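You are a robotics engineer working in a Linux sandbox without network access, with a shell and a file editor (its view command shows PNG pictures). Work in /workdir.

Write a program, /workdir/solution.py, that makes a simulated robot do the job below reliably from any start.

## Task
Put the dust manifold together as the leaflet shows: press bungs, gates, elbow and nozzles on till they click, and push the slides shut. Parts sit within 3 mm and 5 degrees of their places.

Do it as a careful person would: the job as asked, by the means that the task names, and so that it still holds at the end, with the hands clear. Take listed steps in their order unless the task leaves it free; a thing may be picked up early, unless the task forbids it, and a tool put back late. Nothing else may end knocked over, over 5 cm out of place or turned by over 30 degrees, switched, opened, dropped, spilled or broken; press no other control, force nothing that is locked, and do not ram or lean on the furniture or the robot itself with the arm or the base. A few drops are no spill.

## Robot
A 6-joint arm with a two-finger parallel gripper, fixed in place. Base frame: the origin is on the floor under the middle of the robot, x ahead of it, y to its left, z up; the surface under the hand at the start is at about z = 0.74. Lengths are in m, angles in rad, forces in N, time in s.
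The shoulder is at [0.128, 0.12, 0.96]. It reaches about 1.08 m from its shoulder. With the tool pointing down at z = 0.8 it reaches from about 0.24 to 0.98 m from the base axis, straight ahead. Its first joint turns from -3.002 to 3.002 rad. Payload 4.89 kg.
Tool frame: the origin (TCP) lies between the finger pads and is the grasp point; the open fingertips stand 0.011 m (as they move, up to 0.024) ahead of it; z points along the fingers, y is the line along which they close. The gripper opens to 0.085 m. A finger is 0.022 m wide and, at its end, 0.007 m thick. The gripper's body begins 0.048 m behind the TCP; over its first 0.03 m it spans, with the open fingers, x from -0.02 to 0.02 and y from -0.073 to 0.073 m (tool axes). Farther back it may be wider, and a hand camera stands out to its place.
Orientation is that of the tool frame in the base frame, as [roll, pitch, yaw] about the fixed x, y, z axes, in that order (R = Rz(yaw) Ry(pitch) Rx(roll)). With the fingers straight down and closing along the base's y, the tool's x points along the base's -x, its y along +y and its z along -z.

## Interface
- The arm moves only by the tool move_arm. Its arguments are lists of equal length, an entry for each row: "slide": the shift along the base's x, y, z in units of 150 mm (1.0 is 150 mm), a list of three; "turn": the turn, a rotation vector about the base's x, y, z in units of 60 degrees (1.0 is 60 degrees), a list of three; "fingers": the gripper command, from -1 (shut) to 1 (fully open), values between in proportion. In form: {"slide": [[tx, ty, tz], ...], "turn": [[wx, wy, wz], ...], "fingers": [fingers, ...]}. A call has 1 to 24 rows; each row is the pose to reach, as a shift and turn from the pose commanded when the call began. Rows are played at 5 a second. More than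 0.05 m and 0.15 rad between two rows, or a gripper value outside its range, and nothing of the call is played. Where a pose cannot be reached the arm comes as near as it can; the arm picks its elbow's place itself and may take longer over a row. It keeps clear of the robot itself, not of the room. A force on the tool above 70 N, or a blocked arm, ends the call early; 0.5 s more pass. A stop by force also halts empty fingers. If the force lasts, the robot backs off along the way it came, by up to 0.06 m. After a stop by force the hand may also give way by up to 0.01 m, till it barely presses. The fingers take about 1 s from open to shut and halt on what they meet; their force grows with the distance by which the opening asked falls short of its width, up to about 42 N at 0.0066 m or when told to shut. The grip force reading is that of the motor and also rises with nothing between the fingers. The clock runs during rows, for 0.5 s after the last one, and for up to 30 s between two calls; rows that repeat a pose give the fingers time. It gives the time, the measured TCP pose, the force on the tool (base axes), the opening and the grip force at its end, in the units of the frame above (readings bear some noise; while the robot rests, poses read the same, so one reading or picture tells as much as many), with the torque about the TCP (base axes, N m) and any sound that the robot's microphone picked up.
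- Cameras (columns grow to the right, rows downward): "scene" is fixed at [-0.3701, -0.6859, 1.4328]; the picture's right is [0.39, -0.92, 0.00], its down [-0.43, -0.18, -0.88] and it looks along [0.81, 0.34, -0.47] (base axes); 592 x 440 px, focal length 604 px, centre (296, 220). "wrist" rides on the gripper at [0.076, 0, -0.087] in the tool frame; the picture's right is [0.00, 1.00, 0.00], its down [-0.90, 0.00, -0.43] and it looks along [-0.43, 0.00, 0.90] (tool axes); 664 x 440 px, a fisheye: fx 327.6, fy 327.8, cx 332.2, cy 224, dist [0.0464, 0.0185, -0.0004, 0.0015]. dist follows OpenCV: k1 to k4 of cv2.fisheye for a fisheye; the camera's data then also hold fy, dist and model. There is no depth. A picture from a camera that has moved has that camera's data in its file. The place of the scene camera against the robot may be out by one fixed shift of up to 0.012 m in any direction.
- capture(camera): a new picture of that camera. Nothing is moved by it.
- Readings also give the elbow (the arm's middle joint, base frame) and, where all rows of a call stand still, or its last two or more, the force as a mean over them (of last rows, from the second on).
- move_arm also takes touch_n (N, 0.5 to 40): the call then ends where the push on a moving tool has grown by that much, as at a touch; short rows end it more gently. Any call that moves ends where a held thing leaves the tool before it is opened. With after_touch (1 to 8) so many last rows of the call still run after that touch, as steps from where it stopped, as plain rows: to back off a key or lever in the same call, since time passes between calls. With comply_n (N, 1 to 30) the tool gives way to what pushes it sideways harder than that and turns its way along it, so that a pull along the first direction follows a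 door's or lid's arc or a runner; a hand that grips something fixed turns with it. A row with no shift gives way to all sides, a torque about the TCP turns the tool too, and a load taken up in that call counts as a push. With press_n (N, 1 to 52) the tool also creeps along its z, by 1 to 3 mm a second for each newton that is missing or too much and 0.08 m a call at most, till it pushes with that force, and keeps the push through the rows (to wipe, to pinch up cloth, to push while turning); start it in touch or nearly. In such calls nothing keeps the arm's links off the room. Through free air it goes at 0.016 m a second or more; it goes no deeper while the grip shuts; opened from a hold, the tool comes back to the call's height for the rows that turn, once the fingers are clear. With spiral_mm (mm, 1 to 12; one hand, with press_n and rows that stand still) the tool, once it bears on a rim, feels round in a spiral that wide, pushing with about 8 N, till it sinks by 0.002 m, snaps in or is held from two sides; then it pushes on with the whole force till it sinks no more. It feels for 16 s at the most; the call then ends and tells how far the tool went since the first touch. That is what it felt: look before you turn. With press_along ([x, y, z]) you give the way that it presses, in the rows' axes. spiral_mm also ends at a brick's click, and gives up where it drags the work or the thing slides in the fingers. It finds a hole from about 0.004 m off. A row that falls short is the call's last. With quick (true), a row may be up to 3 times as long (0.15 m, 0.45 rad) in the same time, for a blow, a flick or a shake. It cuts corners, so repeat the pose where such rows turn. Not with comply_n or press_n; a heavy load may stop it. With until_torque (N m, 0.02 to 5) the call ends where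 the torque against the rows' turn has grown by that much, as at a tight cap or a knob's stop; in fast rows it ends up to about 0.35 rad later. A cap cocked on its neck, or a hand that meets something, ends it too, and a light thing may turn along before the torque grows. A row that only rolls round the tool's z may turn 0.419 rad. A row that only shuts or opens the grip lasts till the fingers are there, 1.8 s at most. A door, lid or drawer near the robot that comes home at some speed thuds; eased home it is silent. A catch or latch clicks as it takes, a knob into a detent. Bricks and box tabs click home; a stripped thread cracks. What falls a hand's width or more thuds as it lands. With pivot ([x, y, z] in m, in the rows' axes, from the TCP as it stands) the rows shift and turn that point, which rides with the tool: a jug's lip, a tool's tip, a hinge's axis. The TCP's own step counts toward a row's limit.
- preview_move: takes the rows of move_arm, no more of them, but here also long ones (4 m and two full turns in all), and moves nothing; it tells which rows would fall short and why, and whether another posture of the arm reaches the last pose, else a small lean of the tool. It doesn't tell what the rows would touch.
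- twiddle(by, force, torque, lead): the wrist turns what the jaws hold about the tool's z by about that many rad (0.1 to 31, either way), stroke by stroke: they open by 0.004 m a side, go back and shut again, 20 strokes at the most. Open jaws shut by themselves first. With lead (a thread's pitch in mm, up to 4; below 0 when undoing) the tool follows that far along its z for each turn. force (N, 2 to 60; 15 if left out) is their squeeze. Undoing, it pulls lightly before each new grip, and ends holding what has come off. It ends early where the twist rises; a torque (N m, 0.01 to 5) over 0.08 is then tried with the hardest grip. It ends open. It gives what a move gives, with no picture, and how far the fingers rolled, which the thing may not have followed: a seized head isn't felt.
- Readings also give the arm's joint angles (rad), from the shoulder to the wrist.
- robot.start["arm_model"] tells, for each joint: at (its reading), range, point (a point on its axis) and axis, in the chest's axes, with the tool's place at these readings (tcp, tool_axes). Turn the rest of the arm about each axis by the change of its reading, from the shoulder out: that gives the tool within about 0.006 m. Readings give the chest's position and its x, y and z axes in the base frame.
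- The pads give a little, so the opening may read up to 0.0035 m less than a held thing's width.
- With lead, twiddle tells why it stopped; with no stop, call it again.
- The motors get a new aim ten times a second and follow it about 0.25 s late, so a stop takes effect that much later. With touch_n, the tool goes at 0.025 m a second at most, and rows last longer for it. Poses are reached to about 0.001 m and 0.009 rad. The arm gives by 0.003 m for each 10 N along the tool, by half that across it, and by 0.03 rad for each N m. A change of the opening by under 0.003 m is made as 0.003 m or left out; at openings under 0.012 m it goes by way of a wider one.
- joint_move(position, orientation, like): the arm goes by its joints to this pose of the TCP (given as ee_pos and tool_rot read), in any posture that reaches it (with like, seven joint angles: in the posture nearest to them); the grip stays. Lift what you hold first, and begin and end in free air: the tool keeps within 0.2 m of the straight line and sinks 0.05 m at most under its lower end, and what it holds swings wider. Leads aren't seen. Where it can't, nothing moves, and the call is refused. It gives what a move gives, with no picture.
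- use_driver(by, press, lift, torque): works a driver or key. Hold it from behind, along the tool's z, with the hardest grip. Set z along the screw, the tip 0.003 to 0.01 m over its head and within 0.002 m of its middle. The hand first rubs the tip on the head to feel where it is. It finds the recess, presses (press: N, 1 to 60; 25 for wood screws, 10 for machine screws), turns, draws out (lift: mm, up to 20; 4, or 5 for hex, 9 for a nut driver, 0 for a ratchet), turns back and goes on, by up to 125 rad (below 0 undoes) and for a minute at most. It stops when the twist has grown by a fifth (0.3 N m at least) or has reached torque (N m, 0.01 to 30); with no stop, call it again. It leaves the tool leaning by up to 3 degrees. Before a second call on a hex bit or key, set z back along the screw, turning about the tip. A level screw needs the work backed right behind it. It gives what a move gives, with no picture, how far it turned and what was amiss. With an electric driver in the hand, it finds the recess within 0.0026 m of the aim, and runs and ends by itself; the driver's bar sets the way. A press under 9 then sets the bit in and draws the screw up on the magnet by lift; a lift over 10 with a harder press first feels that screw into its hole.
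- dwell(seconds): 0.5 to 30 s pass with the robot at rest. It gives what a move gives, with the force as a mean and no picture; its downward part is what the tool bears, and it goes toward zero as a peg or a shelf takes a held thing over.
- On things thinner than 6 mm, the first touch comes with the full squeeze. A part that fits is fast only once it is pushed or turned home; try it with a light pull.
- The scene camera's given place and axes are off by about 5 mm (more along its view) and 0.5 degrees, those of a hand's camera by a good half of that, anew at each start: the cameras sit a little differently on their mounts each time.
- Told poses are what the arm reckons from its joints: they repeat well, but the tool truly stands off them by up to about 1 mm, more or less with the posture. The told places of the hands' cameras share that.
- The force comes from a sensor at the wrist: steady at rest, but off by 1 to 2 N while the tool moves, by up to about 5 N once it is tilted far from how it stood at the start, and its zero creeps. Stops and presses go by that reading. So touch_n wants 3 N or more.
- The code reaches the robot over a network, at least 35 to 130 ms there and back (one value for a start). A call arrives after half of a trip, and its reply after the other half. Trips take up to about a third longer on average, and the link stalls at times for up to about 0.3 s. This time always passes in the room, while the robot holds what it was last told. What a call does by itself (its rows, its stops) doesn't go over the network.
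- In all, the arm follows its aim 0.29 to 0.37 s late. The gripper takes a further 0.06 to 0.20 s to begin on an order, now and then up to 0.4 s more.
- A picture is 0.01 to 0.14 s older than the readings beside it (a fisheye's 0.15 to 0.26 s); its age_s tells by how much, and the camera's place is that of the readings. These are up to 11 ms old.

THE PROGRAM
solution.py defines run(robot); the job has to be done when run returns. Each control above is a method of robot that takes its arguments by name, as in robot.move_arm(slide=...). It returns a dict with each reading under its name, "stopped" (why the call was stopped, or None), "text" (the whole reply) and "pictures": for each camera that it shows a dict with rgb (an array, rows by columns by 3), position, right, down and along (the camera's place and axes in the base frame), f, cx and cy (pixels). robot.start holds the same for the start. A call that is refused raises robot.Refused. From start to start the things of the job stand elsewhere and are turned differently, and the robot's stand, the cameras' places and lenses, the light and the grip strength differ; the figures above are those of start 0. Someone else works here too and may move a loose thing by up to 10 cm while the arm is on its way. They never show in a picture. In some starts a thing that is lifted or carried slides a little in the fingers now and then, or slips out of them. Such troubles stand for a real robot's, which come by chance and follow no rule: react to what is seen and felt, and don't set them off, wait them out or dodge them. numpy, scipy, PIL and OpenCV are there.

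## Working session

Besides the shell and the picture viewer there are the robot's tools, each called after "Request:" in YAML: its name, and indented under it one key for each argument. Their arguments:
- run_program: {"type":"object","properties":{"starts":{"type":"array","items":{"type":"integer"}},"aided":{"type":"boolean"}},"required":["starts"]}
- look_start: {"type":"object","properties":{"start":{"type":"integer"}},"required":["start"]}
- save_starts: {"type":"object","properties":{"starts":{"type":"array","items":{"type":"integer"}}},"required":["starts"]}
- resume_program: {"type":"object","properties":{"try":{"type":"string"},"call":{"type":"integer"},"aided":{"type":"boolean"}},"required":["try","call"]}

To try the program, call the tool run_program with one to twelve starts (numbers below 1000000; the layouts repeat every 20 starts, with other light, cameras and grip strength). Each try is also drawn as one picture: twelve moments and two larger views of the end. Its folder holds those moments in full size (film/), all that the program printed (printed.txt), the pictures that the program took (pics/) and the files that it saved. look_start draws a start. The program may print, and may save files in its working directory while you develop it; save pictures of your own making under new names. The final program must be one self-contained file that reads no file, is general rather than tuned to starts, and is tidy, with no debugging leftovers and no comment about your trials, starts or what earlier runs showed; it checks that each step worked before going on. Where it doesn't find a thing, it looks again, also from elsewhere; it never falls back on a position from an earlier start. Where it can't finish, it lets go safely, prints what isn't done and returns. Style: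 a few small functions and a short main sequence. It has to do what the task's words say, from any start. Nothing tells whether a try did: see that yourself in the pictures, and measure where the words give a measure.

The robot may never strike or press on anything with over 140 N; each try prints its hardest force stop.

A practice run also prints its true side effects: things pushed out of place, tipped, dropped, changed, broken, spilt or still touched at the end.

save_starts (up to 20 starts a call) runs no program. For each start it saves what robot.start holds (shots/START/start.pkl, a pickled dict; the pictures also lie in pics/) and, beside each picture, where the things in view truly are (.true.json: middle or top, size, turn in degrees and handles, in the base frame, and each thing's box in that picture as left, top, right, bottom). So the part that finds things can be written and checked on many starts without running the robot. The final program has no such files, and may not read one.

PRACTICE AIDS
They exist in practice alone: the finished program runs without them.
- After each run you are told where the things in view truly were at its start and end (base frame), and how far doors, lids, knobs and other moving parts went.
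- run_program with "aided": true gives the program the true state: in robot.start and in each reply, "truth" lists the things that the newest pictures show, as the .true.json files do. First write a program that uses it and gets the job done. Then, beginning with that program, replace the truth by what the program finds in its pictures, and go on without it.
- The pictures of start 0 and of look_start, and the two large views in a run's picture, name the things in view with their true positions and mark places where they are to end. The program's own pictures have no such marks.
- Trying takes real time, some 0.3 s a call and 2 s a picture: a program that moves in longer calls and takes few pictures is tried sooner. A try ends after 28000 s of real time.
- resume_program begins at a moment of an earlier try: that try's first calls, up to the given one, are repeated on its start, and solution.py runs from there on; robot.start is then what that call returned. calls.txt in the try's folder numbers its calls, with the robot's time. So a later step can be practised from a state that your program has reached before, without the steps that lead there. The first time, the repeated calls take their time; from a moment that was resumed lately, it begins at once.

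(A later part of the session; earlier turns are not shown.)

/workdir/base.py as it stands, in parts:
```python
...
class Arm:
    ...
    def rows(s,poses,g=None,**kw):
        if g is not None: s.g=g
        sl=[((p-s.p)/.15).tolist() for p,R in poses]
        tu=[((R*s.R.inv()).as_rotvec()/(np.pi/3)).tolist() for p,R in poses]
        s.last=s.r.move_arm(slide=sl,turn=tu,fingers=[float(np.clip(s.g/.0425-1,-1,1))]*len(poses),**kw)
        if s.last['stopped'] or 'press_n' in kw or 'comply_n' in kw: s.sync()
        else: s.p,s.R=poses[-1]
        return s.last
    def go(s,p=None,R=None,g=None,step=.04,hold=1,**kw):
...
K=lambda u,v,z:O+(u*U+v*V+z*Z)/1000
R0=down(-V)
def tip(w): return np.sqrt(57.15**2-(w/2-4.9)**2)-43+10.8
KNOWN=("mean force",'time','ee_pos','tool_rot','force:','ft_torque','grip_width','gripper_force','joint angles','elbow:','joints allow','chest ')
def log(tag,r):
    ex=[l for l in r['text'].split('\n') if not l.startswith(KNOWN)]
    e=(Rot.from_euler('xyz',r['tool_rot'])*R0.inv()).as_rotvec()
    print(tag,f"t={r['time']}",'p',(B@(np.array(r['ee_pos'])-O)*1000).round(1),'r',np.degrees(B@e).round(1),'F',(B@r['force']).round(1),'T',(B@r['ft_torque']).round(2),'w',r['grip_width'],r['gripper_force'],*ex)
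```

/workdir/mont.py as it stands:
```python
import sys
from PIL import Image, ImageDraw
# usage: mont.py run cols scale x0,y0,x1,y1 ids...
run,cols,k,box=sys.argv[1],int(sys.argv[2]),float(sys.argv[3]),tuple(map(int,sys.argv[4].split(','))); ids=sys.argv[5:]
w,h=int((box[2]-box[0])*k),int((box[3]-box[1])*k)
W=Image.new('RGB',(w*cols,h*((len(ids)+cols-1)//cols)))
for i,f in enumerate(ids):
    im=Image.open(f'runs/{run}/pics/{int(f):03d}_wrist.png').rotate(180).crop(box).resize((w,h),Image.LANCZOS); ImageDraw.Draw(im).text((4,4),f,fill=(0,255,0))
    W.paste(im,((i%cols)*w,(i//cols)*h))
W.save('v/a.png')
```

View /workdir/runs/006_start0/film.png

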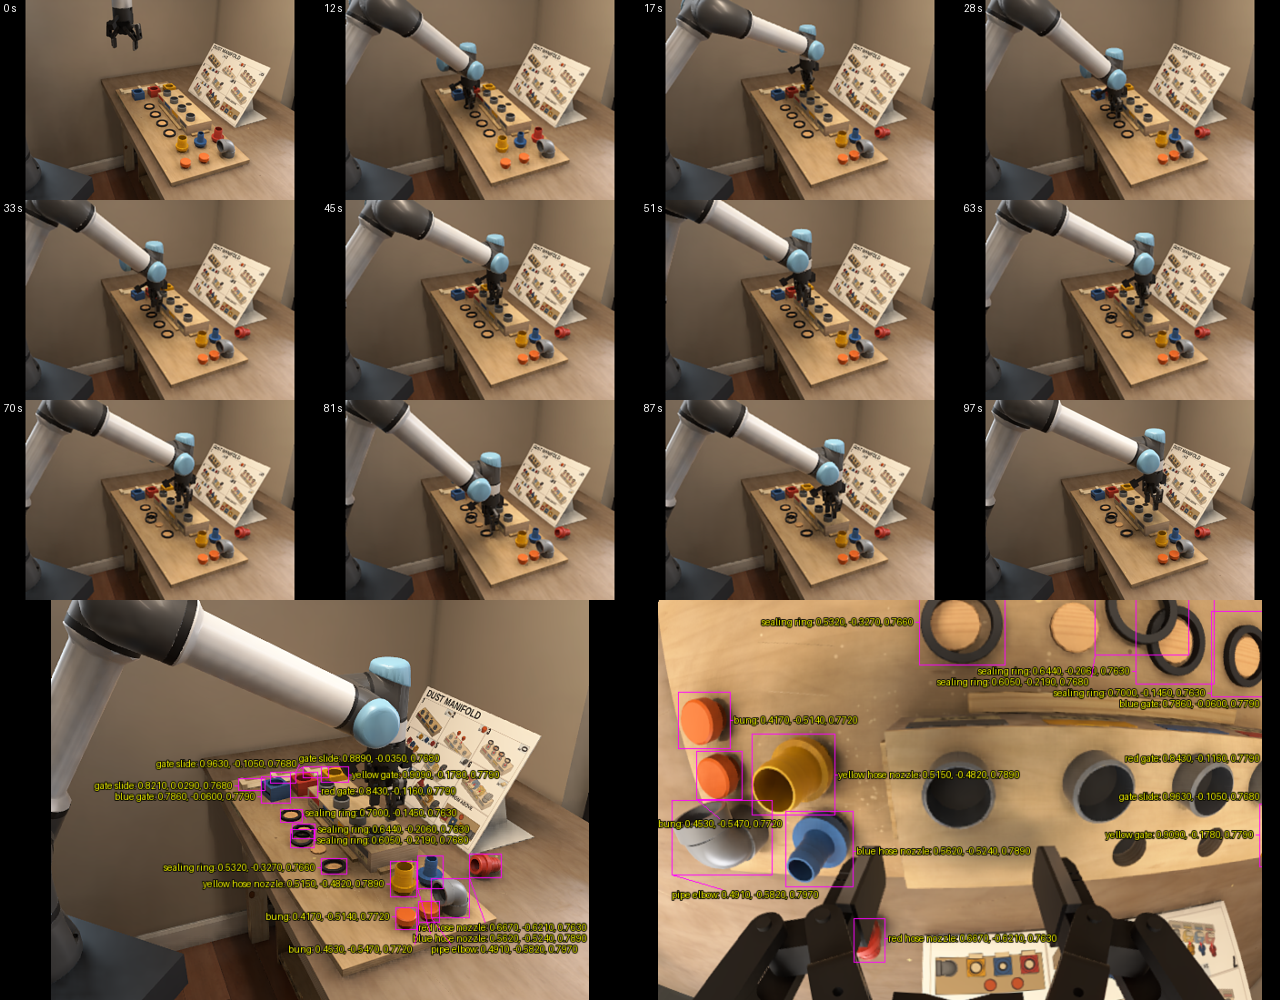

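```bash
cd /workdir; cat base.py > solution.py; cat >> solution.py <<'E'
def run(robot):
    a=Arm(robot); cap=lambda: robot.capture(camera='wrist')
    a.go(K(0,0,900),R0,g=.066,hold=2)
    for u,g,h in ((-126,.053,1.),(-42,.052,1.),(42,.051,1),(126,.0495,1.)):
        a.go(K(u,0,880),R0,g=.066); z=759.5+h+tip(54)
        a.go(K(u,0,z),hold=2)
        log('shut',a.go(g=g,hold=3)); cap()
        for d in (2,4,7,15,85):
            r=a.go(K(u,0,z+d),hold=1); log(d,r)
            if d in (4,15): cap()
            if r['force'][2]<-4 or r['stopped']: break
        else:
            a.go(K(u,96,z+85),hold=2); cap()
            for d in (24,20,16,8,2,0):
                r=a.go(K(u,96,z+50+d),hold=1); log(d,r)
                if r['force'][2]>8: break
        cap(); a.go(g=.066,hold=3); a.go(a.p+.06*Z)
E
```

```text
(no output)
```

Request:
run_program:
  starts: [0]

```text
start 0: the program ran to its end; ended at 66 s after 57 calls; force stops 0; side effects: none; picture: runs/007_start0/film.png
truly, at the start (base frame, m): sealing ring middle [0.718, -0.159, 0.763], turned -135.0 degrees; sealing ring middle [0.659, -0.218, 0.763], turned -135.0 degrees; sealing ring middle [0.6, -0.277, 0.763], turned -135.0 degrees; sealing ring middle [0.54, -0.337, 0.763], turned -135.0 degrees; gate slide middle [0.975, -0.119, 0.768], turned -135.0 degrees; gate slide middle [0.9, -0.045, 0.768], turned -135.0 degrees; gate slide middle [0.826, 0.029, 0.768], turned -135.0 degrees; red gate middle [0.852, -0.124, 0.779], turned -135.0 degrees; red hose nozzle middle [0.569, -0.534, 0.789], turned -135.0 degrees; blue gate middle [0.788, -0.06, 0.779], turned -135.0 degrees; blue hose nozzle middle [0.513, -0.477, 0.789], turned -135.0 degrees; yellow gate middle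 [0.916, -0.188, 0.779], turned -135.0 degrees; yellow hose nozzle middle [0.456, -0.421, 0.789], turned -135.0 degrees; pipe elbow middle [0.493, -0.585, 0.797], turned 135.0 degrees; bung middle [0.424, -0.516, 0.772], turned -135.0 degrees; bung middle [0.371, -0.463, 0.772], turned -135.0 degrees
truly, at the end (base frame, m): sealing ring middle [0.718, -0.159, 0.763], turned -135.0 degrees; sealing ring middle [0.659, -0.218, 0.763], turned -137.0 degrees; sealing ring middle [0.599, -0.277, 0.763], turned -135.0 degrees; sealing ring middle [0.54, -0.337, 0.763], turned -135.0 degrees; gate slide middle [0.975, -0.119, 0.768], turned -135.0 degrees; gate slide middle [0.9, -0.045, 0.768], turned -135.0 degrees; gate slide middle [0.826, 0.029, 0.768], turned -135.0 degrees; red gate middle [0.852, -0.124, 0.779], turned -135.0 degrees; red hose nozzle middle [0.569, -0.534, 0.789], turned -135.0 degrees; blue gate middle [0.788, -0.06, 0.779], turned -135.0 degrees; blue hose nozzle middle [0.513, -0.477, 0.789], turned -135.0 degrees; yellow gate middle [0.916, -0.188, 0.779], turned -135.0 degrees; yellow hose nozzle middle [0.456, -0.421, 0.789], turned -135.0 degrees; pipe elbow middle [0.493, -0.585, 0.797], turned 135.0 degrees; bung middle [0.424, -0.516, 0.772], turned -135.0 degrees; bung middle [0.371, -0.463, 0.772], turned -135.0 degrees
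=12.0 p [-126.1   -0.1  788.1] r [ 0.2 -0.2 -0. ] F [-0.1 -0.2 -0.3] T [ 0.04 -0.01  0.01] w 0.0532 0.1
15 t=13.2 p [-126.2   -0.1  796.2] r [ 0.2 -0.2 -0. ] F [-0.4 -0.1 -0.7] T [ 0.01 -0.05  0.  ] w 0.0532 0.0
85 t=14.7 p [-125.9   -0.8  866.3] r [ 0.2 -0.2 -0. ] F [-0.2 -0.2 -0.4] T [ 0.04 -0.03  0.  ] w 0.0532 0.0
24 t=17.8 p [-125.7   95.9  855.1] r [ 0.2 -0.2 -0. ] F [-0.2  0.1  0.5] T [-0.02 -0.02  0.02] w 0.0532 0.1
20 t=19.0 p [-125.5   96.   850.9] r [ 0.2 -0.2 -0. ] F [-0.3 -0.   0.3] T [-0.01 -0.05  0.02] w 0.0532 0.0
16 t=20.2 p [-125.8   96.   846.9] r [ 0.2 -0.2 -0. ] F [-0.  -0.1  0.1] T [ 0.01 -0.    0.03] w 0.0532 0.1
8 t=21.4 p [-125.6   96.   839.1] r [ 0.2 -0.2 -0. ] F [-0.2 -0.2  0.1] T [ 0.02 -0.02  0.04] w 0.0532 0.1
2 t=22.6 p [-125.5   96.   833. ] r [ 0.2 -0.2 -0. ] F [-0.1 -0.3  0.1] T [ 0.03 -0.01  0.04] w 0.0532 0.1
0 t=23.8 p [-125.5   95.8  831.3] r [ 0.2 -0.2 -0. ] F [-0.1 -0.1 -0.2] T [ 0.01 -0.01  0.03] w 0.0532 0.1
shut t=32.8 p [-42.3  -0.6 781.2] r [ 0.2 -0.2 -0. ] F [-0.3 -0.   0. ] T [-0.01 -0.04  0.02] w 0.0539 5.6
2 t=34.8 p [-42.1  -0.1 783. ] r [ 0.2 -0.2 -0. ] F [-0.4 -0.2 -0.5] T [ 0.02 -0.05  0.01] w 0.0539 41.7
4 t=36.1 p [-42.1   0.1 785. ] r [-0.2  0.  -0. ] F [-0.8  0.1 -0.4] T [-0.01 -0.12  0.02] w 0.0528 1.5 stopped in row 2: the held thing left the tool; the commanded pose is now the measured one
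shut t=45.0 p [ 41.9  -0.2 781.4] r [-0.2  0.  -0. ] F [-0.2 -0.5 -0.2] T [ 0.06 -0.05  0.  ] w 0.0539 12.1
2 t=46.3 p [ 42.    0.  783.1] r [-0.2  0.  -0. ] F [-0.2 -0.5 -0.1] T [ 0.08 -0.02  0.  ] w 0.0532 7.3
4 t=47.5 p [ 41.9  -0.2 784.7] r [-0.2  0.  -0. ] F [-0.5 -0.4 -0.3] T [ 0.04 -0.06  0.  ] w 0.0522 3.9
7 t=48.9 p [ 41.9  -0.5 788.4] r [-0.2 -0.1 -0. ] F [-0.6 -0.5  0.5] T [ 0.01 -0.09  0.  ] w 0.0504 0.0
15 t=49.8 p [ 42.1  -0.1 795.9] r [-0.2  0.  -0. ] F [-0.1 -0.  -0.5] T [-0.   -0.04 -0.01] w 0.0504 0.1 stopped in row 2: the held thing left the tool; the commanded pose is now the measured one
shut t=58.7 p [125.7  -0.1 781.1] r [-0.2  0.  -0. ] F [-0.4 -0.1 -0.1] T [ 0.01 -0.06  0.01] w 0.0539 20.3
2 t=60.0 p [125.7  -0.1 783. ] r [-0.2  0.  -0. ] F [-0.4  0.2  0.1] T [-0.03 -0.06  0.02] w 0.0528 14.5
4 t=61.2 p [125.7   0.  785.1] r [-0.2  0.  -0. ] F [-0.4 -0.2 -0.4] T [ 0.01 -0.04  0.01] w 0.0514 8.3
7 t=62.9 p [125.8  -0.1 788.6] r [-0.1  0.  -0. ] F [-0.3 -0.  -0.4] T [-0.01 -0.04  0.  ] w 0.0497 0.0 stopped in row 2: the held thing left the tool; the commanded pose is now the measured one
```

```bash
cd /workdir; head -22 runs/007_start0/printed.txt | cut -c1-160; ls runs/007_start0/pics | grep -v json | tr '\n' ' '
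```

```text
shut t=8.2 p [-126.2   -0.1  781. ] r [ 0.2 -0.2 -0. ] F [-0.1 -0.1  0.2] T [-0.01  0.    0.02] w 0.0539 2.5
2 t=9.5 p [-126.2    0.1  782.9] r [ 0.2 -0.2 -0. ] F [ 0.  -0.4  0.2] T [0.05 0.01 0.02] w 0.0539 2.0
4 t=10.7 p [-126.3    0.1  784.9] r [ 0.2 -0.2 -0. ] F [-0.  -0.3 -0.4] T [ 0.01 -0.01  0.01] w 0.0539 1.7
7 t=12.0 p [-126.1   -0.1  788.1] r [ 0.2 -0.2 -0. ] F [-0.1 -0.2 -0.3] T [ 0.04 -0.01  0.01] w 0.0532 0.1
15 t=13.2 p [-126.2   -0.1  796.2] r [ 0.2 -0.2 -0. ] F [-0.4 -0.1 -0.7] T [ 0.01 -0.05  0.  ] w 0.0532 0.0
85 t=14.7 p [-125.9   -0.8  866.3] r [ 0.2 -0.2 -0. ] F [-0.2 -0.2 -0.4] T [ 0.04 -0.03  0.  ] w 0.0532 0.0
24 t=17.8 p [-125.7   95.9  855.1] r [ 0.2 -0.2 -0. ] F [-0.2  0.1  0.5] T [-0.02 -0.02  0.02] w 0.0532 0.1
20 t=19.0 p [-125.5   96.   850.9] r [ 0.2 -0.2 -0. ] F [-0.3 -0.   0.3] T [-0.01 -0.05  0.02] w 0.0532 0.0
16 t=20.2 p [-125.8   96.   846.9] r [ 0.2 -0.2 -0. ] F [-0.  -0.1  0.1] T [ 0.01 -0.    0.03] w 0.0532 0.1
8 t=21.4 p [-125.6   96.   839.1] r [ 0.2 -0.2 -0. ] F [-0.2 -0.2  0.1] T [ 0.02 -0.02  0.04] w 0.0532 0.1
2 t=22.6 p [-125.5   96.   833. ] r [ 0.2 -0.2 -0. ] F [-0.1 -0.3  0.1] T [ 0.03 -0.01  0.04] w 0.0532 0.1
0 t=23.8 p [-125.5   95.8  831.3] r [ 0.2 -0.2 -0. ] F [-0.1 -0.1 -0.2] T [ 0.01 -0.01  0.03] w 0.0532 0.1
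shut t=32.8 p [-42.3  -0.6 781.2] r [ 0.2 -0.2 -0. ] F [-0.3 -0.   0. ] T [-0.01 -0.04  0.02] w 0.0539 5.6
2 t=34.8 p [-42.1  -0.1 783. ] r [ 0.2 -0.2 -0. ] F [-0.4 -0.2 -0.5] T [ 0.02 -0.05  0.01] w 0.0539 41.7
4 t=36.1 p [-42.1   0.1 785. ] r [-0.2  0.  -0. ] F [-0.8  0.1 -0.4] T [-0.01 -0.12  0.02] w 0.0528 1.5 stopped in row 2: the held thing left the tool; the comm
shut t=45.0 p [ 41.9  -0.2 781.4] r [-0.2  0.  -0. ] F [-0.2 -0.5 -0.2] T [ 0.06 -0.05  0.  ] w 0.0539 12.1
2 t=46.3 p [ 42.    0.  783.1] r [-0.2  0.  -0. ] F [-0.2 -0.5 -0.1] T [ 0.08 -0.02  0.  ] w 0.0532 7.3
4 t=47.5 p [ 41.9  -0.2 784.7] r [-0.2  0.  -0. ] F [-0.5 -0.4 -0.3] T [ 0.04 -0.06  0.  ] w 0.0522 3.9
7 t=48.9 p [ 41.9  -0.5 788.4] r [-0.2 -0.1 -0. ] F [-0.6 -0.5  0.5] T [ 0.01 -0.09  0.  ] w 0.0504 0.0
15 t=49.8 p [ 42.1  -0.1 795.9] r [-0.2  0.  -0. ] F [-0.1 -0.  -0.5] T [-0.   -0.04 -0.01] w 0.0504 0.1 stopped in row 2: the held thing left the tool; the com
shut t=58.7 p [125.7  -0.1 781.1] r [-0.2  0.  -0. ] F [-0.4 -0.1 -0.1] T [ 0.01 -0.06  0.01] w 0.0539 20.3
2 t=60.0 p [125.7  -0.1 783. ] r [-0.2  0.  -0. ] F [-0.4  0.2  0.1] T [-0.03 -0.06  0.02] w 0.0528 14.5
000_scene.png 000_wrist.png 006_wrist.png 009_wrist.png 013_wrist.png 016_wrist.png 025_wrist.png 032_wrist.png 036_wrist.png 037_wrist.png 044_wrist.png 048_wrist.png 051_wrist.png 052_wrist.png 060_wrist.png 063_wrist.png 065_wrist.png 
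```

```bash
cd /workdir; python3 mont.py 007_start0 3 2.2 220,90,450,260 6 9 13 44 48 51 60 63 65
```

```text
(no output)
```

View /workdir/v/a.png

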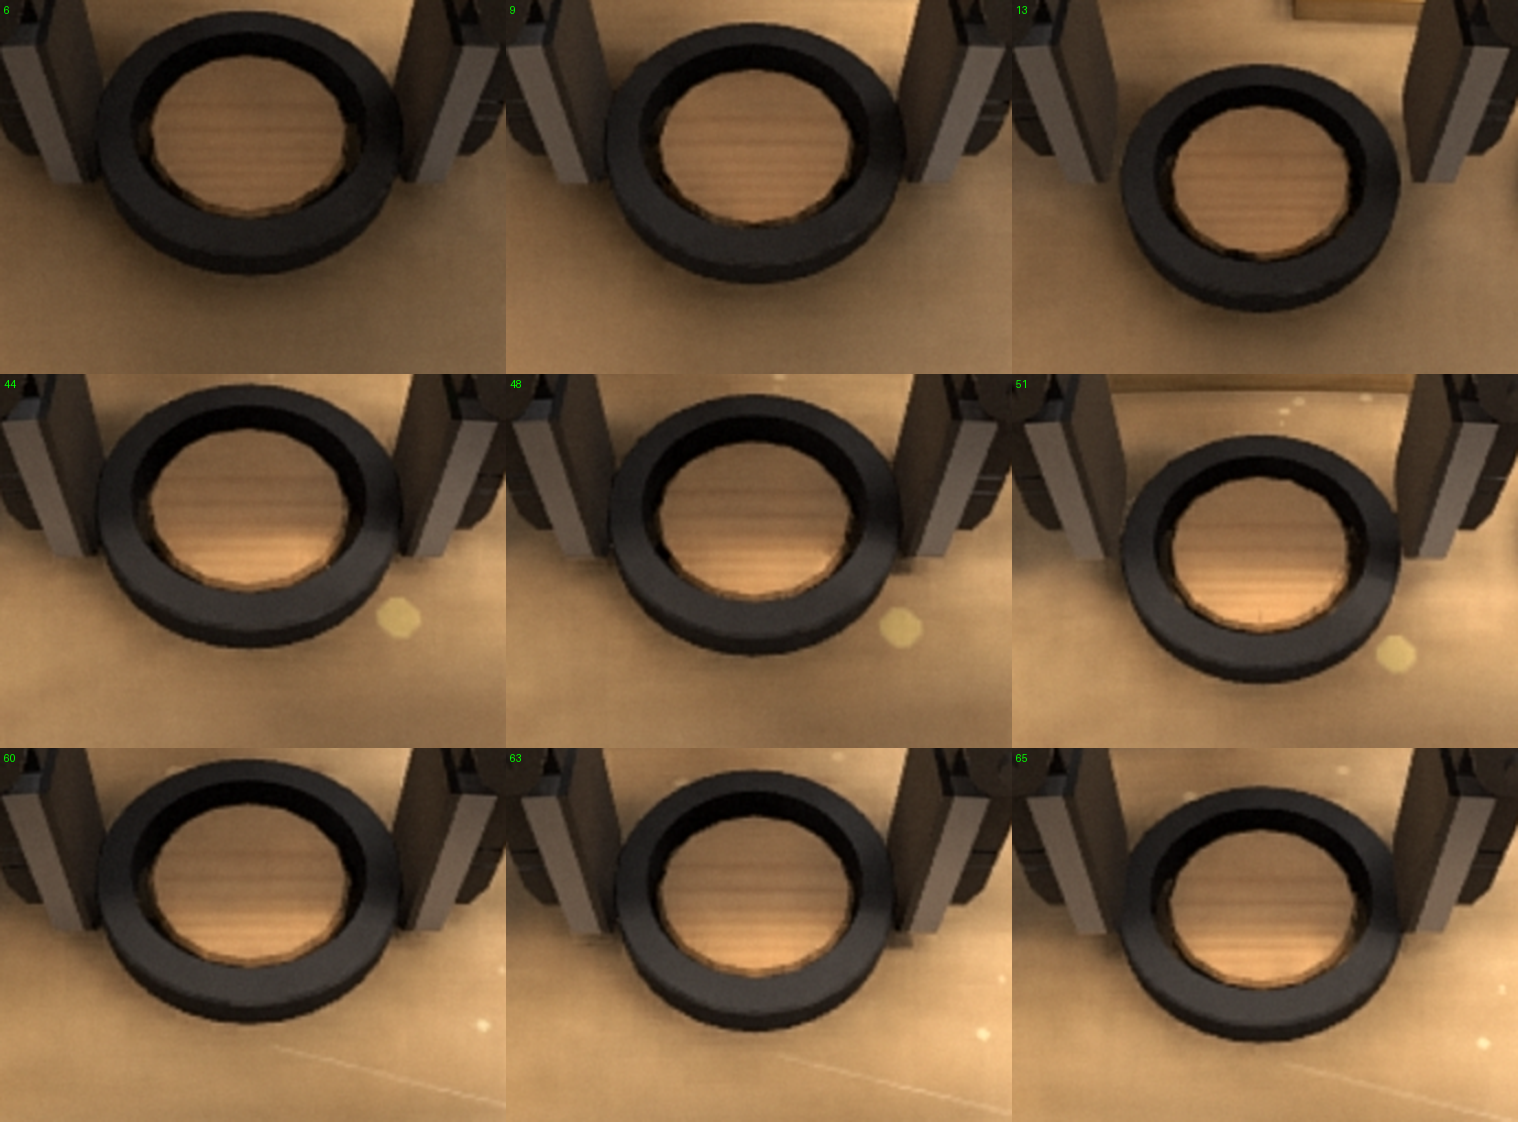

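```bash
cd /workdir; cat base.py > solution.py; cat >> solution.py <<'E'
def run(robot):
    a=Arm(robot); cap=lambda: robot.capture(camera='wrist')
    a.go(K(0,0,900),R0,g=.018,hold=2)
    for u,v in ((-126,0),(-126,-50)):
        a.go(K(u,v,797),R0); log('touch',a.go(K(u,v,778),touch_n=4,step=.002)); log('  ',robot.dwell(seconds=.5)); a.go(K(u,v,810),R0)
    for u,g,h in ((-126,0,4.),(-42,0.006,4.)):
        a.go(K(u+22,0,880),R0,g=.02); z=759.3+h+24
        log('at',a.go(K(u+22,0,z),hold=2))
        log('shut',a.go(g=g,hold=3)); cap()
        for d in (3,7,15,85):
            r=a.go(K(u+22,0,z+d),hold=1); log(d,r)
            if d in (15,): cap()
            if r['force'][2]<-4 or r['stopped']: break
        else:
            a.go(K(u+22,96,z+85),hold=2); cap()
            for d in (6,3,2,1,0):
                r=a.go(K(u+22,96,831.5+24+d),hold=1); log(d,r)
                if r['force'][2]>3: break
        cap(); a.go(g=.02,hold=3); a.go(a.p+.04*Z); cap()
    u=42
    a.go(K(u,0,880),R0,g=.060);a.go(K(u,0,786),R0);log('touch',a.go(K(u,0,776),touch_n=4,step=.002)); z=a.p[2]*1000+1
    a.go(K(u,0,z),R0)
    log('shut',a.go(g=.051,hold=3))
    for d in (2,2,2,4,4,7,15):
        r=a.go(K(u,0,z+d),hold=4); log(d,r)
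        if r['force'][2]<-4 or r['stopped']: break
    cap(); a.go(K(u,0,z+1)); a.go(g=.066,hold=3); a.go(a.p+.06*Z)
E
```

```text
(no output)
```

Request:
run_program:
  starts: [0]

```text
start 0: the program ran to its end; ended at 84 s after 64 calls; force stops 0; side effects: none; picture: runs/008_start0/film.png
truly, at the start (base frame, m): sealing ring middle [0.718, -0.159, 0.763], turned -135.0 degrees; sealing ring middle [0.659, -0.218, 0.763], turned -135.0 degrees; sealing ring middle [0.6, -0.277, 0.763], turned -135.0 degrees; sealing ring middle [0.54, -0.337, 0.763], turned -135.0 degrees; gate slide middle [0.975, -0.119, 0.768], turned -135.0 degrees; gate slide middle [0.9, -0.045, 0.768], turned -135.0 degrees; gate slide middle [0.826, 0.029, 0.768], turned -135.0 degrees; red gate middle [0.852, -0.124, 0.779], turned -135.0 degrees; red hose nozzle middle [0.569, -0.534, 0.789], turned -135.0 degrees; blue gate middle [0.788, -0.06, 0.779], turned -135.0 degrees; blue hose nozzle middle [0.513, -0.477, 0.789], turned -135.0 degrees; yellow gate middle [0.916, -0.188, 0.779], turned -135.0 degrees; yellow hose nozzle middle [0.456, -0.421, 0.789], turned -135.0 degrees; pipe elbow middle [0.493, -0.585, 0.797], turned 135.0 degrees; bung middle [0.424, -0.516, 0.772], turned -135.0 degrees; bung middle [0.371, -0.463, 0.772], turned -135.0 degrees
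truly, at the end (base frame, m): sealing ring middle [0.729, -0.284, 0.829], turned -138.0 degrees; sealing ring middle [0.727, -0.285, 0.813], turned -140.0 degrees; sealing ring middle [0.6, -0.277, 0.763], turned -135.0 degrees; sealing ring middle [0.54, -0.337, 0.763], turned -135.0 degrees; gate slide middle [0.975, -0.119, 0.768], turned -135.0 degrees; gate slide middle [0.9, -0.045, 0.768], turned -135.0 degrees; gate slide middle [0.826, 0.029, 0.768], turned -135.0 degrees; red gate middle [0.852, -0.124, 0.779], turned -135.0 degrees; red hose nozzle middle [0.569, -0.534, 0.789], turned -135.0 degrees; blue gate middle [0.788, -0.06, 0.779], turned -135.0 degrees; blue hose nozzle middle [0.513, -0.477, 0.789], turned -135.0 degrees; yellow gate middle [0.916, -0.188, 0.779], turned -135.0 degrees; yellow hose nozzle middle [0.456, -0.421, 0.789], turned -135.0 degrees; pipe elbow middle [0.493, -0.585, 0.797], turned 135.0 degrees; bung middle [0.424, -0.516, 0.772], turned -135.0 degrees; bung middle [0.371, -0.463, 0.772], turned -135.0 degrees
 [-0.2 -0.1 -0.1] T [ 0.01 -0.04  0.02] w 0.0084 41.8
1 t=33.0 p [-104.2   96.2  856.4] r [-0.  -0.2 -0.1] F [ 0.1  0.  -0.3] T [-0.01  0.01  0.02] w 0.0084 41.9
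0 t=34.2 p [-104.2   96.2  855.9] r [-0.  -0.2 -0.1] F [-0.2 -0.4  0.9] T [ 0.01 -0.04  0.03] w 0.0084 41.7
at t=41.4 p [-20.2   0.1 788.5] r [ 0.1 -0.1 -0.1] F [ 0.1 -1.8  4.4] T [-0.06  0.04  0.03] w 0.0203 0.2
shut t=43.4 p [-21.7   0.4 788.8] r [ 0.  0. -0.] F [-3.5 -0.7  5.3] T [-0.01  0.05  0.02] w 0.0088 26.4
3 t=44.7 p [-20.4  -0.1 789.7] r [-0.1 -0.3 -0.1] F [-0.5 -0.1 -0.3] T [ 0.01 -0.08  0.02] w 0.0088 26.4
7 t=45.9 p [-20.9  -0.1 794. ] r [-0.1 -0.3 -0.1] F [-0.4 -0.1 -1. ] T [ 0.01 -0.07  0.01] w 0.0088 27.0
15 t=47.1 p [-20.6  -0.1 802.1] r [-0.1 -0.3 -0.1] F [-0.5 -0.4 -0.9] T [ 0.04 -0.08  0.01] w 0.0088 26.3
85 t=48.6 p [-19.7   0.2 872.1] r [-0.1 -0.3 -0.1] F [-0.4  0.2 -0.5] T [-0.04 -0.07 -0.01] w 0.0088 26.5
6 t=51.8 p [-20.2  96.1 861.4] r [-0.1 -0.3 -0.1] F [-0.1 -0.1  0.2] T [ 0.01 -0.01  0.03] w 0.0088 26.5
3 t=52.9 p [-20.   96.4 858.2] r [-0.1 -0.3 -0.1] F [-0.1 -0.2 -0.2] T [0.02 0.01 0.02] w 0.0088 26.7
2 t=54.1 p [-20.   96.2 857.2] r [-0.1 -0.3 -0.1] F [ 0.1 -0.6 -0.2] T [0.07 0.03 0.03] w 0.0088 26.3
1 t=55.3 p [-20.2  96.2 856.2] r [-0.1 -0.3 -0.1] F [-0.1 -0.4 -0.3] T [0.04 0.   0.03] w 0.0088 26.2
0 t=56.5 p [-20.2  96.2 855.9] r [-0.  -0.3 -0.1] F [ 0.4 -0.4  1.4] T [0.04 0.07 0.05] w 0.0088 26.3
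touch t=65.4 p [ 41.8   0.1 778.5] r [-0.1 -0.2 -0.1] F [ 0.1 -0.4  0.2] T [ 0.03 -0.    0.02] w 0.0598 0.0 stopped in row 7: the force on the tool changed by as much as was asked; the commanded pose now lies on the row's line, as far along as the tool got
shut t=68.4 p [ 41.5   0.4 780.2] r [ 0.  -0.2  0. ] F [-0.1 -0.6  2.2] T [-0.    0.01  0.02] w 0.0539 12.3
2 t=70.2 p [ 41.8   0.1 781.7] r [-0.  -0.2 -0.1] F [-0.1 -0.  -0.3] T [ 0.   -0.03  0.  ] w 0.0536 10.3
2 t=72.0 p [ 41.8   0.1 781.7] r [-0.  -0.2 -0.1] F [-0.1  0.1 -0.7] T [-0.03 -0.01  0.  ] w 0.0539 11.9
2 t=73.7 p [ 41.8   0.1 781.7] r [-0.  -0.2 -0.1] F [-0.1 -0.1 -0.5] T [-0.01 -0.01  0.  ] w 0.0539 11.9
4 t=75.5 p [ 41.4   0.1 783.7] r [-0.  -0.2 -0.1] F [ 0.1  0.1 -0.8] T [-0.02  0.01  0.01] w 0.0539 11.2
4 t=77.3 p [ 41.4   0.1 783.7] r [-0.  -0.2 -0.1] F [-0.1  0.4 -0.9] T [-0.08 -0.01  0.01] w 0.0539 11.0
7 t=78.4 p [ 41.5   0.2 787.2] r [-0.  -0.3 -0.1] F [-0.5  0.1  1.2] T [-0.08 -0.07 -0.01] w 0.0504 0.3 stopped in row 4: the held thing left the tool; the commanded pose is now the measured one
```

```bash
cd /workdir; head -12 runs/008_start0/printed.txt | cut -c1-260; ls runs/008_start0/pics | grep -v json | tr '\n' ' '
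```

```text
touch t=6.5 p [-125.9   -0.4  788.9] r [ 0.1 -0.1 -0.2] F [-0.3  0.3  0.8] T [-0.01 -0.04  0.02] w 0.0185 0.1 stopped in row 6: the force on the tool changed by as much as was asked; the commanded pose now lies on the row's line, as far along as the tool got
   t=7.7 p [-125.9   -0.4  788.9] r [ 0.2 -0.1 -0.2] F [-0.5 -0.2  0.5] T [-0.   -0.07  0.02] w 0.0178 0.1
touch t=12.7 p [-126.   -50.1  784. ] r [-0.1  0.1  0.3] F [-0.5 -0.1  0.8] T [ 0.04 -0.08  0.02] w 0.0185 0.0 stopped in row 9: the force on the tool changed by as much as was asked; the commanded pose now lies on the row's line, as far along as the tool got
   t=13.8 p [-126.   -50.1  784. ] r [-0.1  0.2  0.3] F [-0.4 -0.4  0.4] T [ 0.06 -0.07  0.02] w 0.0185 0.2
at t=19.0 p [-104.     0.6  788.5] r [ 0.2  0.1 -0.1] F [ 0.9 -1.2  5. ] T [-0.04  0.04  0.04] w 0.0213 0.0
shut t=21.0 p [-105.     0.4  788.9] r [ 0.2  0.  -0.1] F [-2.1 -0.3  4.6] T [-0.03  0.08  0.01] w 0.0084 41.6
3 t=22.3 p [-104.2   -0.1  790. ] r [ 0.1 -0.2 -0.1] F [-0.  -0.1 -0.2] T [0.01 0.01 0.02] w 0.0084 41.6
7 t=23.5 p [-104.2   -0.3  793.8] r [-0.  -0.2 -0.1] F [ 0.1  0.  -0.4] T [-0.02  0.01  0.  ] w 0.0084 41.7
15 t=24.7 p [-104.1   -0.1  802.1] r [ 0.1 -0.2 -0.1] F [-0.1 -0.1 -0.3] T [ 0.   -0.01  0.01] w 0.0084 41.4
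85 t=26.2 p [-103.7    0.2  872.2] r [-0.  -0.2 -0.1] F [ 0.3 -0.1 -0.8] T [-0.    0.03  0.  ] w 0.0084 42.1
6 t=29.4 p [-104.1   96.2  861.6] r [ 0.1 -0.2 -0.1] F [-0.2 -0.1 -0.3] T [-0.   -0.04  0.02] w 0.0084 41.9
3 t=30.5 p [-104.2   96.   858.7] r [-0.  -0.2 -0.1] F [-0.2 -0.2 -0.1] T [ 0.01 -0.07  0.03] w 0.0084 41.8
000_scene.png 000_wrist.png 016_wrist.png 021_wrist.png 024_wrist.png 031_wrist.png 035_wrist.png 040_wrist.png 045_wrist.png 048_wrist.png 055_wrist.png 059_wrist.png 074_wrist.png 
```

```bash
cd /workdir; python3 mont.py 008_start0 4 1.2 180,80,520,330 16 21 24 31 35 40 45 48 55 59 74
```

```text
(no output)
```

View /workdir/v/a.png

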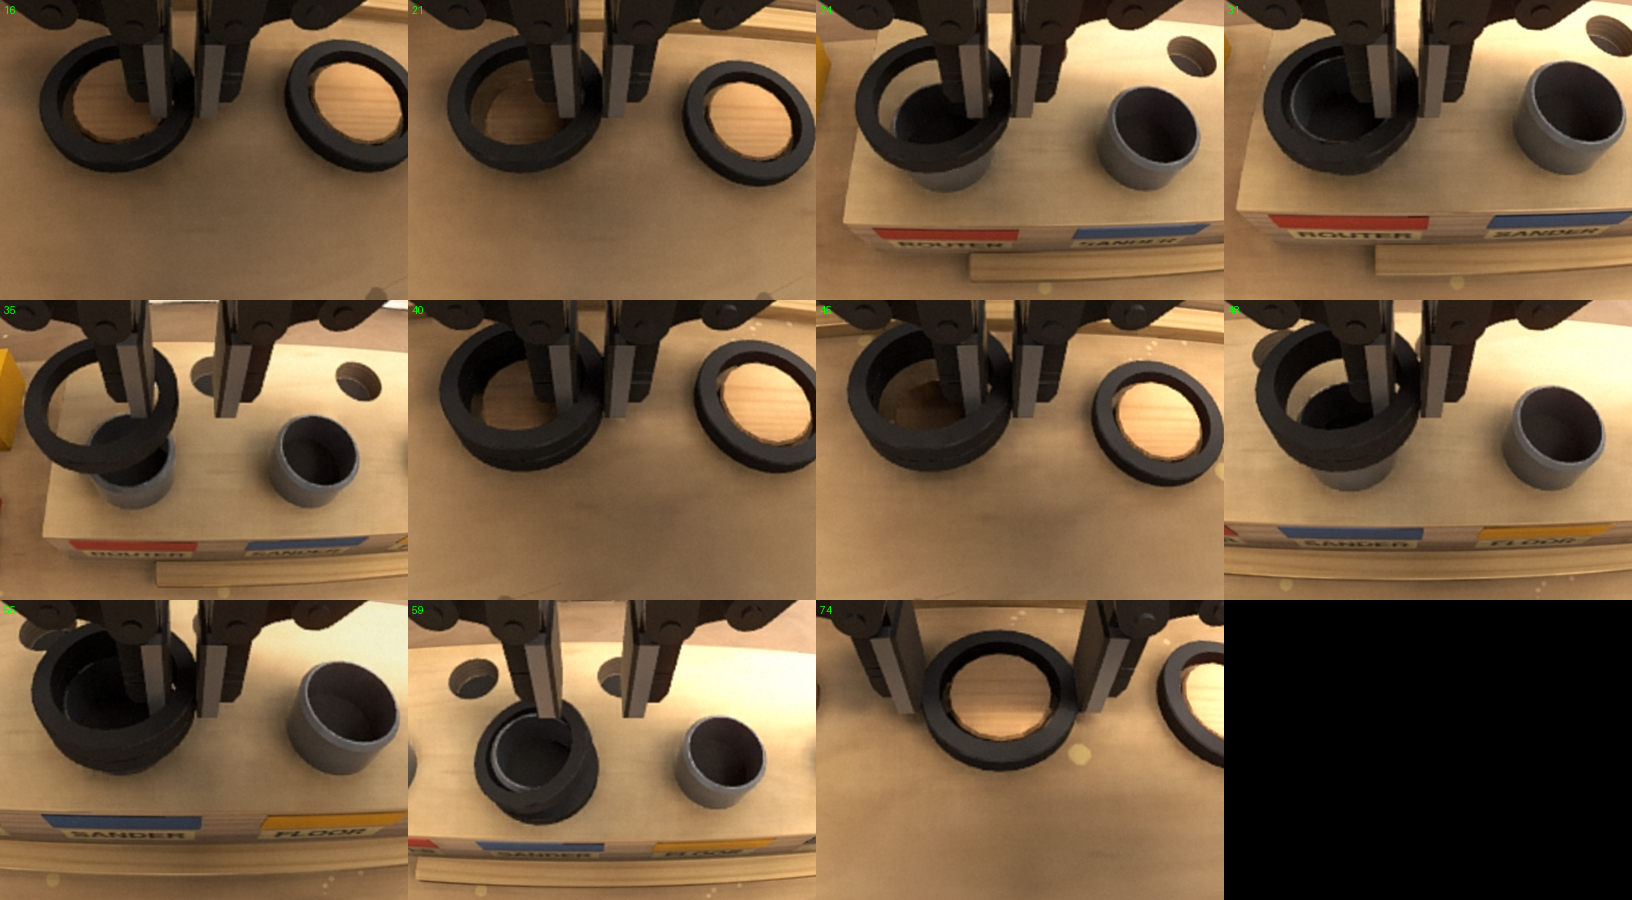

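```bash
cd /workdir; sed -i 's/-43+10.8/-43+10.4/' base.py; python3 - <<'E'
s=open('/workdir/base.py').read()
s=s.replace("ex=[l for","ex=[l[:70] for")
s=s.replace("'r',np.degrees(B@e).round(1),","").replace("'T',(B@r['ft_torque']).round(2),","")
open('/workdir/base.py','w').write(s)
E
cat base.py > solution.py; cat >> solution.py <<'E'
def press(a,z,tag):
    for n in (12,22,32,42):
        r=a.rows([(a.p,a.R)]*5,press_n=n); log(f'{tag} press{n}',r)
        if 'heard' in r: break
def run(robot):
    a=Arm(robot); cap=lambda: robot.capture(camera='wrist')
    a.go(K(0,0,900),R0,g=.02,hold=2)
    for u,g in ((-126,0.008),(-42,0.007),(42,.006),(126,.005)):
        a.go(K(u+22,0,880),R0,g=.02); z=789.3
        a.go(K(u+22,0,z),hold=2)
        log('shut',a.go(g=g,hold=3))
        a.go(K(u+22,0,z+85),step=.02)
        a.go(K(u+22,96,z+85),hold=2)
        log('down',a.go(K(u+22,96,856.3),step=.01))
        log('open',a.go(g=.02,hold=3)); a.go(a.p+.04*Z,hold=2); cap()
    for v,u in ((70,-126),(-20,-42),(160,42)):
        a.go(K(-245,v,900),R0,g=.068); z=759.3+20+tip(56)
        a.go(K(-245,v,z),hold=2); log('shut',a.go(g=0,hold=0))
        a.go(K(-245,v,z+95),hold=2); cap(); a.go(K(u,96,z+95),hold=1); cap()
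        log('touch',a.go(K(u,96,z+50),touch_n=5,step=.004))
        press(a,z,'gate'); a.go(g=.066,hold=3); a.go(a.p+.08*Z,R0,hold=2); cap()
    a.go(a.p+.03*Z); a.go(K(335,150,960),R0,g=.066); cap(); z=759.3+50+tip(46)-14
    a.go(K(335,146,z),hold=2); log('shut',a.go(g=0,hold=0)); cap()
    a.go(K(335,146,z+100),hold=2); cap(); R1=Rot.from_rotvec(Z*np.pi/2)*R0
    a.go(K(130,96,z+100),R1,hold=2); cap()
    log('touch',a.go(K(130,96,z+50),touch_n=5,step=.004))
    press(a,z,'elbow'); a.go(g=.066,hold=3); a.go(a.p+.08*Z,R1,hold=2); cap()
    a.go(K(0,40,960),R0,hold=2); cap()
E
```

```text
(no output)
```

Request:
run_program:
  starts: [0]

```text
start 0: the program ran to its end; ended at 164 s after 95 calls; force stops 0; side effects: none; picture: runs/009_start0/film.png
truly, at the start (base frame, m): sealing ring middle [0.718, -0.159, 0.763], turned -135.0 degrees; sealing ring middle [0.659, -0.218, 0.763], turned -135.0 degrees; sealing ring middle [0.6, -0.277, 0.763], turned -135.0 degrees; sealing ring middle [0.54, -0.337, 0.763], turned -135.0 degrees; gate slide middle [0.975, -0.119, 0.768], turned -135.0 degrees; gate slide middle [0.9, -0.045, 0.768], turned -135.0 degrees; gate slide middle [0.826, 0.029, 0.768], turned -135.0 degrees; red gate middle [0.852, -0.124, 0.779], turned -135.0 degrees; red hose nozzle middle [0.569, -0.534, 0.789], turned -135.0 degrees; blue gate middle [0.788, -0.06, 0.779], turned -135.0 degrees; blue hose nozzle middle [0.513, -0.477, 0.789], turned -135.0 degrees; yellow gate middle [0.916, -0.188, 0.779], turned -135.0 degrees; yellow hose nozzle middle [0.456, -0.421, 0.789], turned -135.0 degrees; pipe elbow middle [0.493, -0.585, 0.797], turned 135.0 degrees; bung middle [0.424, -0.516, 0.772], turned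 -135.0 degrees; bung middle [0.371, -0.463, 0.772], turned -135.0 degrees
truly, at the end (base frame, m): sealing ring middle [0.737, -0.246, 0.813], turned -133.0 degrees; sealing ring middle [0.612, -0.237, 0.763], turned -135.0 degrees; sealing ring middle [0.623, -0.365, 0.828], turned -158.0 degrees; sealing ring middle [0.493, -0.356, 0.763], turned -135.0 degrees; gate slide middle [0.928, -0.14, 0.768], turned -135.0 degrees; gate slide middle [0.854, -0.065, 0.768], turned -135.0 degrees; gate slide middle [0.78, 0.009, 0.768], turned -135.0 degrees; red gate middle [0.736, -0.246, 0.839], turned -83.0 degrees; red hose nozzle middle [0.523, -0.553, 0.789], turned -131.0 degrees; blue gate middle [0.677, -0.306, 0.829], turned -149.0 degrees; blue hose nozzle middle [0.464, -0.497, 0.789], turned -135.0 degrees; yellow gate middle [0.687, -0.378, 0.829], turned -141.0 degrees; yellow hose nozzle middle [0.408, -0.439, 0.789], turned -136.0 degrees; pipe elbow middle [0.441, -0.605, 0.797], turned 135.0 degrees; bung middle [0.376, -0.536, 0.772], turned -135.0 degrees; bung middle [0.323, -0.482, 0.772], turned -135.0 degrees
shut t=8.1 p [-103.9   -0.1  789.4] F [0.1 0.  0. ] w 0.0088 1.1
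down t=13.2 p [-104.1   96.3  856.5] F [-0.2 -0.1  0.1] w 0.0088 0.8
open t=15.0 p [-104.1   96.3  856.6] F [-0.3 -0.1 -0.3] w 0.0196 0.2
shut t=22.4 p [-19.7   0.4 791.5] F [ 0.4 -0.6  4.6] w 0.008 0.0
down t=27.7 p [-19.7  95.7 856.2] F [-0.3 -0.1  0. ] w 0.008 0.0
open t=29.4 p [-19.7  95.7 856.3] F [0.  0.  0.2] w 0.0199 0.1
shut t=36.5 p [ 64.    0.4 790. ] F [-0.1 -0.8  1.1] w 0.0088 28.9
down t=41.6 p [ 65.7  96.5 864.1] F [ 3.4 -1.6 17. ] w 0.0053 20.1
open t=44.2 p [ 65.6  96.3 864.6] F [-0.3 -0.1  0. ] w 0.0199 0.1
shut t=52.1 p [147.4   0.3 791.7] F [-0.5 -0.5  0.6] w 0.0049 0.1 stopped in row 4: the held thing left the tool; the commanded pose is 
down t=57.2 p [148.4  96.3 855.9] F [-0.1  0.1  0.1] w 0.0049 0.1
open t=59.0 p [148.4  96.3 856. ] F [ 0.2 -0.2  0.1] w 0.0196 0.1
shut t=67.9 p [-244.7   70.5  799.3] F [-0.3 -0.   2.3] w 0.056 41.1
touch t=75.0 p [-125.9   96.4  858.7] F [-0.5  0.9 -0.1] w 0.056 41.3 stopped in row 12: the force on the tool changed by as much as was ask
gate press12 t=76.7 p [-126.    96.7  858.5] F [ 0.4 -1.4 11.4] w 0.056 41.6
gate press22 t=78.5 p [-125.9   96.5  857.6] F [ 1.2 -4.9 21. ] w 0.056 41.7 heard: snap
shut t=88.9 p [-244.9  -20.6  788. ] F [-0.1  0.1  0. ] w 0.056 41.5
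touch t=96.2 p [-42.1  95.9 847.1] F [-0.1  0.1  0.3] w 0.056 41.4 stopped in row 12: the force on the tool changed by as much as was ask
gate press12 t=98.0 p [-42.3  96.3 846.8] F [ 0.  -1.7 11.8] w 0.056 41.6
gate press22 t=99.8 p [-42.1  96.1 845.4] F [ 0.2 -5.3 22.2] w 0.056 41.4 heard: snap
shut t=110.6 p [-245.2  159.1  788.8] F [0.  0.  0.2] w 0.056 40.2
touch t=116.6 p [ 43.5  96.4 882.1] F [-0.8  3.5 -0.6] w 0.056 39.7 stopped in row 4: the force on the tool changed by as much as was aske
gate press12 t=118.3 p [ 43.9  97.4 877.4] F [2.3 6.9 6.1] w 0.056 40.8 heard: pop
shut t=135.3 p [332.7 144.5 816.2] F [-0.4 -0.1  8.9] w 0.0325 24.8
touch t=144.8 p [128.1  94.4 863.2] F [-0.3  0.1  0.3] w 0.0325 24.9
elbow press12 t=146.6 p [128.1  94.4 839.3] F [0.1 0.1 0. ] w 0.0325 25.5
elbow press22 t=148.4 p [128.1  96.3 832.8] F [-0.2  0.6 20.5] w 0.0339 23.4
elbow press32 t=150.2 p [128.5  99.3 831.7] F [-1.2  6.  30.4] w 0.0357 21.7
elbow press42 t=152.1 p [128.2 103.4 828.9] F [-2.2 18.3 37.9] w 0.0388 18.7
```

```bash
cd /workdir; head -15 runs/009_start0/printed.txt | cut -c1-260; ls runs/009_start0/pics | grep -v json | tr '\n' ' '
```

```text
shut t=8.1 p [-103.9   -0.1  789.4] F [0.1 0.  0. ] w 0.0088 1.1
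down t=13.2 p [-104.1   96.3  856.5] F [-0.2 -0.1  0.1] w 0.0088 0.8
open t=15.0 p [-104.1   96.3  856.6] F [-0.3 -0.1 -0.3] w 0.0196 0.2
shut t=22.4 p [-19.7   0.4 791.5] F [ 0.4 -0.6  4.6] w 0.008 0.0
down t=27.7 p [-19.7  95.7 856.2] F [-0.3 -0.1  0. ] w 0.008 0.0
open t=29.4 p [-19.7  95.7 856.3] F [0.  0.  0.2] w 0.0199 0.1
shut t=36.5 p [ 64.    0.4 790. ] F [-0.1 -0.8  1.1] w 0.0088 28.9
down t=41.6 p [ 65.7  96.5 864.1] F [ 3.4 -1.6 17. ] w 0.0053 20.1
open t=44.2 p [ 65.6  96.3 864.6] F [-0.3 -0.1  0. ] w 0.0199 0.1
shut t=52.1 p [147.4   0.3 791.7] F [-0.5 -0.5  0.6] w 0.0049 0.1 stopped in row 4: the held thing left the tool; the commanded pose is 
down t=57.2 p [148.4  96.3 855.9] F [-0.1  0.1  0.1] w 0.0049 0.1
open t=59.0 p [148.4  96.3 856. ] F [ 0.2 -0.2  0.1] w 0.0196 0.1
shut t=67.9 p [-244.7   70.5  799.3] F [-0.3 -0.   2.3] w 0.056 41.1
touch t=75.0 p [-125.9   96.4  858.7] F [-0.5  0.9 -0.1] w 0.056 41.3 stopped in row 12: the force on the tool changed by as much as was ask
gate press12 t=76.7 p [-126.    96.7  858.5] F [ 0.4 -1.4 11.4] w 0.056 41.6
000_scene.png 000_wrist.png 012_wrist.png 024_wrist.png 035_wrist.png 047_wrist.png 053_wrist.png 056_wrist.png 063_wrist.png 070_wrist.png 072_wrist.png 080_wrist.png 086_wrist.png 089_wrist.png 095_wrist.png 098_wrist.png 102_wrist.png 105_wrist.png 107_wrist.png 117_wrist.png 119_wrist.png 
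```

```bash
cd /workdir; cat base.py > solution.py; cat >> solution.py <<'E'
def run(robot):
    a=Arm(robot); cap=lambda: robot.capture(camera='wrist')
    a.go(K(-126,0,900),R0,g=.06,hold=2)
    for h in (.5,2,3.5,5,6,7,8):
        a.go(K(-126,0,759.3+h+tip(54)),g=.06,hold=2); log(f'outer {h}',a.go(g=.049,hold=3)); a.go(g=.06,hold=2)
    a.go(K(-126,0,830),R0,g=.02,hold=2)
    a.go(K(-126+22,0,810),R0)
    for h in (7.5,6.5,5.5,5):
        a.go(K(-126+22,0,759.3+h+24.7),g=.02,hold=2); log(f'wall {h}',a.go(g=.006,hold=3)); log('   ',robot.dwell(seconds=2));a.go(g=.02,hold=2)
    a.go(K(-126+22,0,830),R0,g=0,hold=3)
    for r in (20,22,24,26,28,30,32,34,36):
        a.go(K(-42+r,0,796),R0); log(f'top {r}',a.go(K(-42+r,0,782),touch_n=3,step=.001)); a.go(K(-42+r,0,796),R0)
    a.go(a.p+.06*Z)
E
```

```text
(no output)
```

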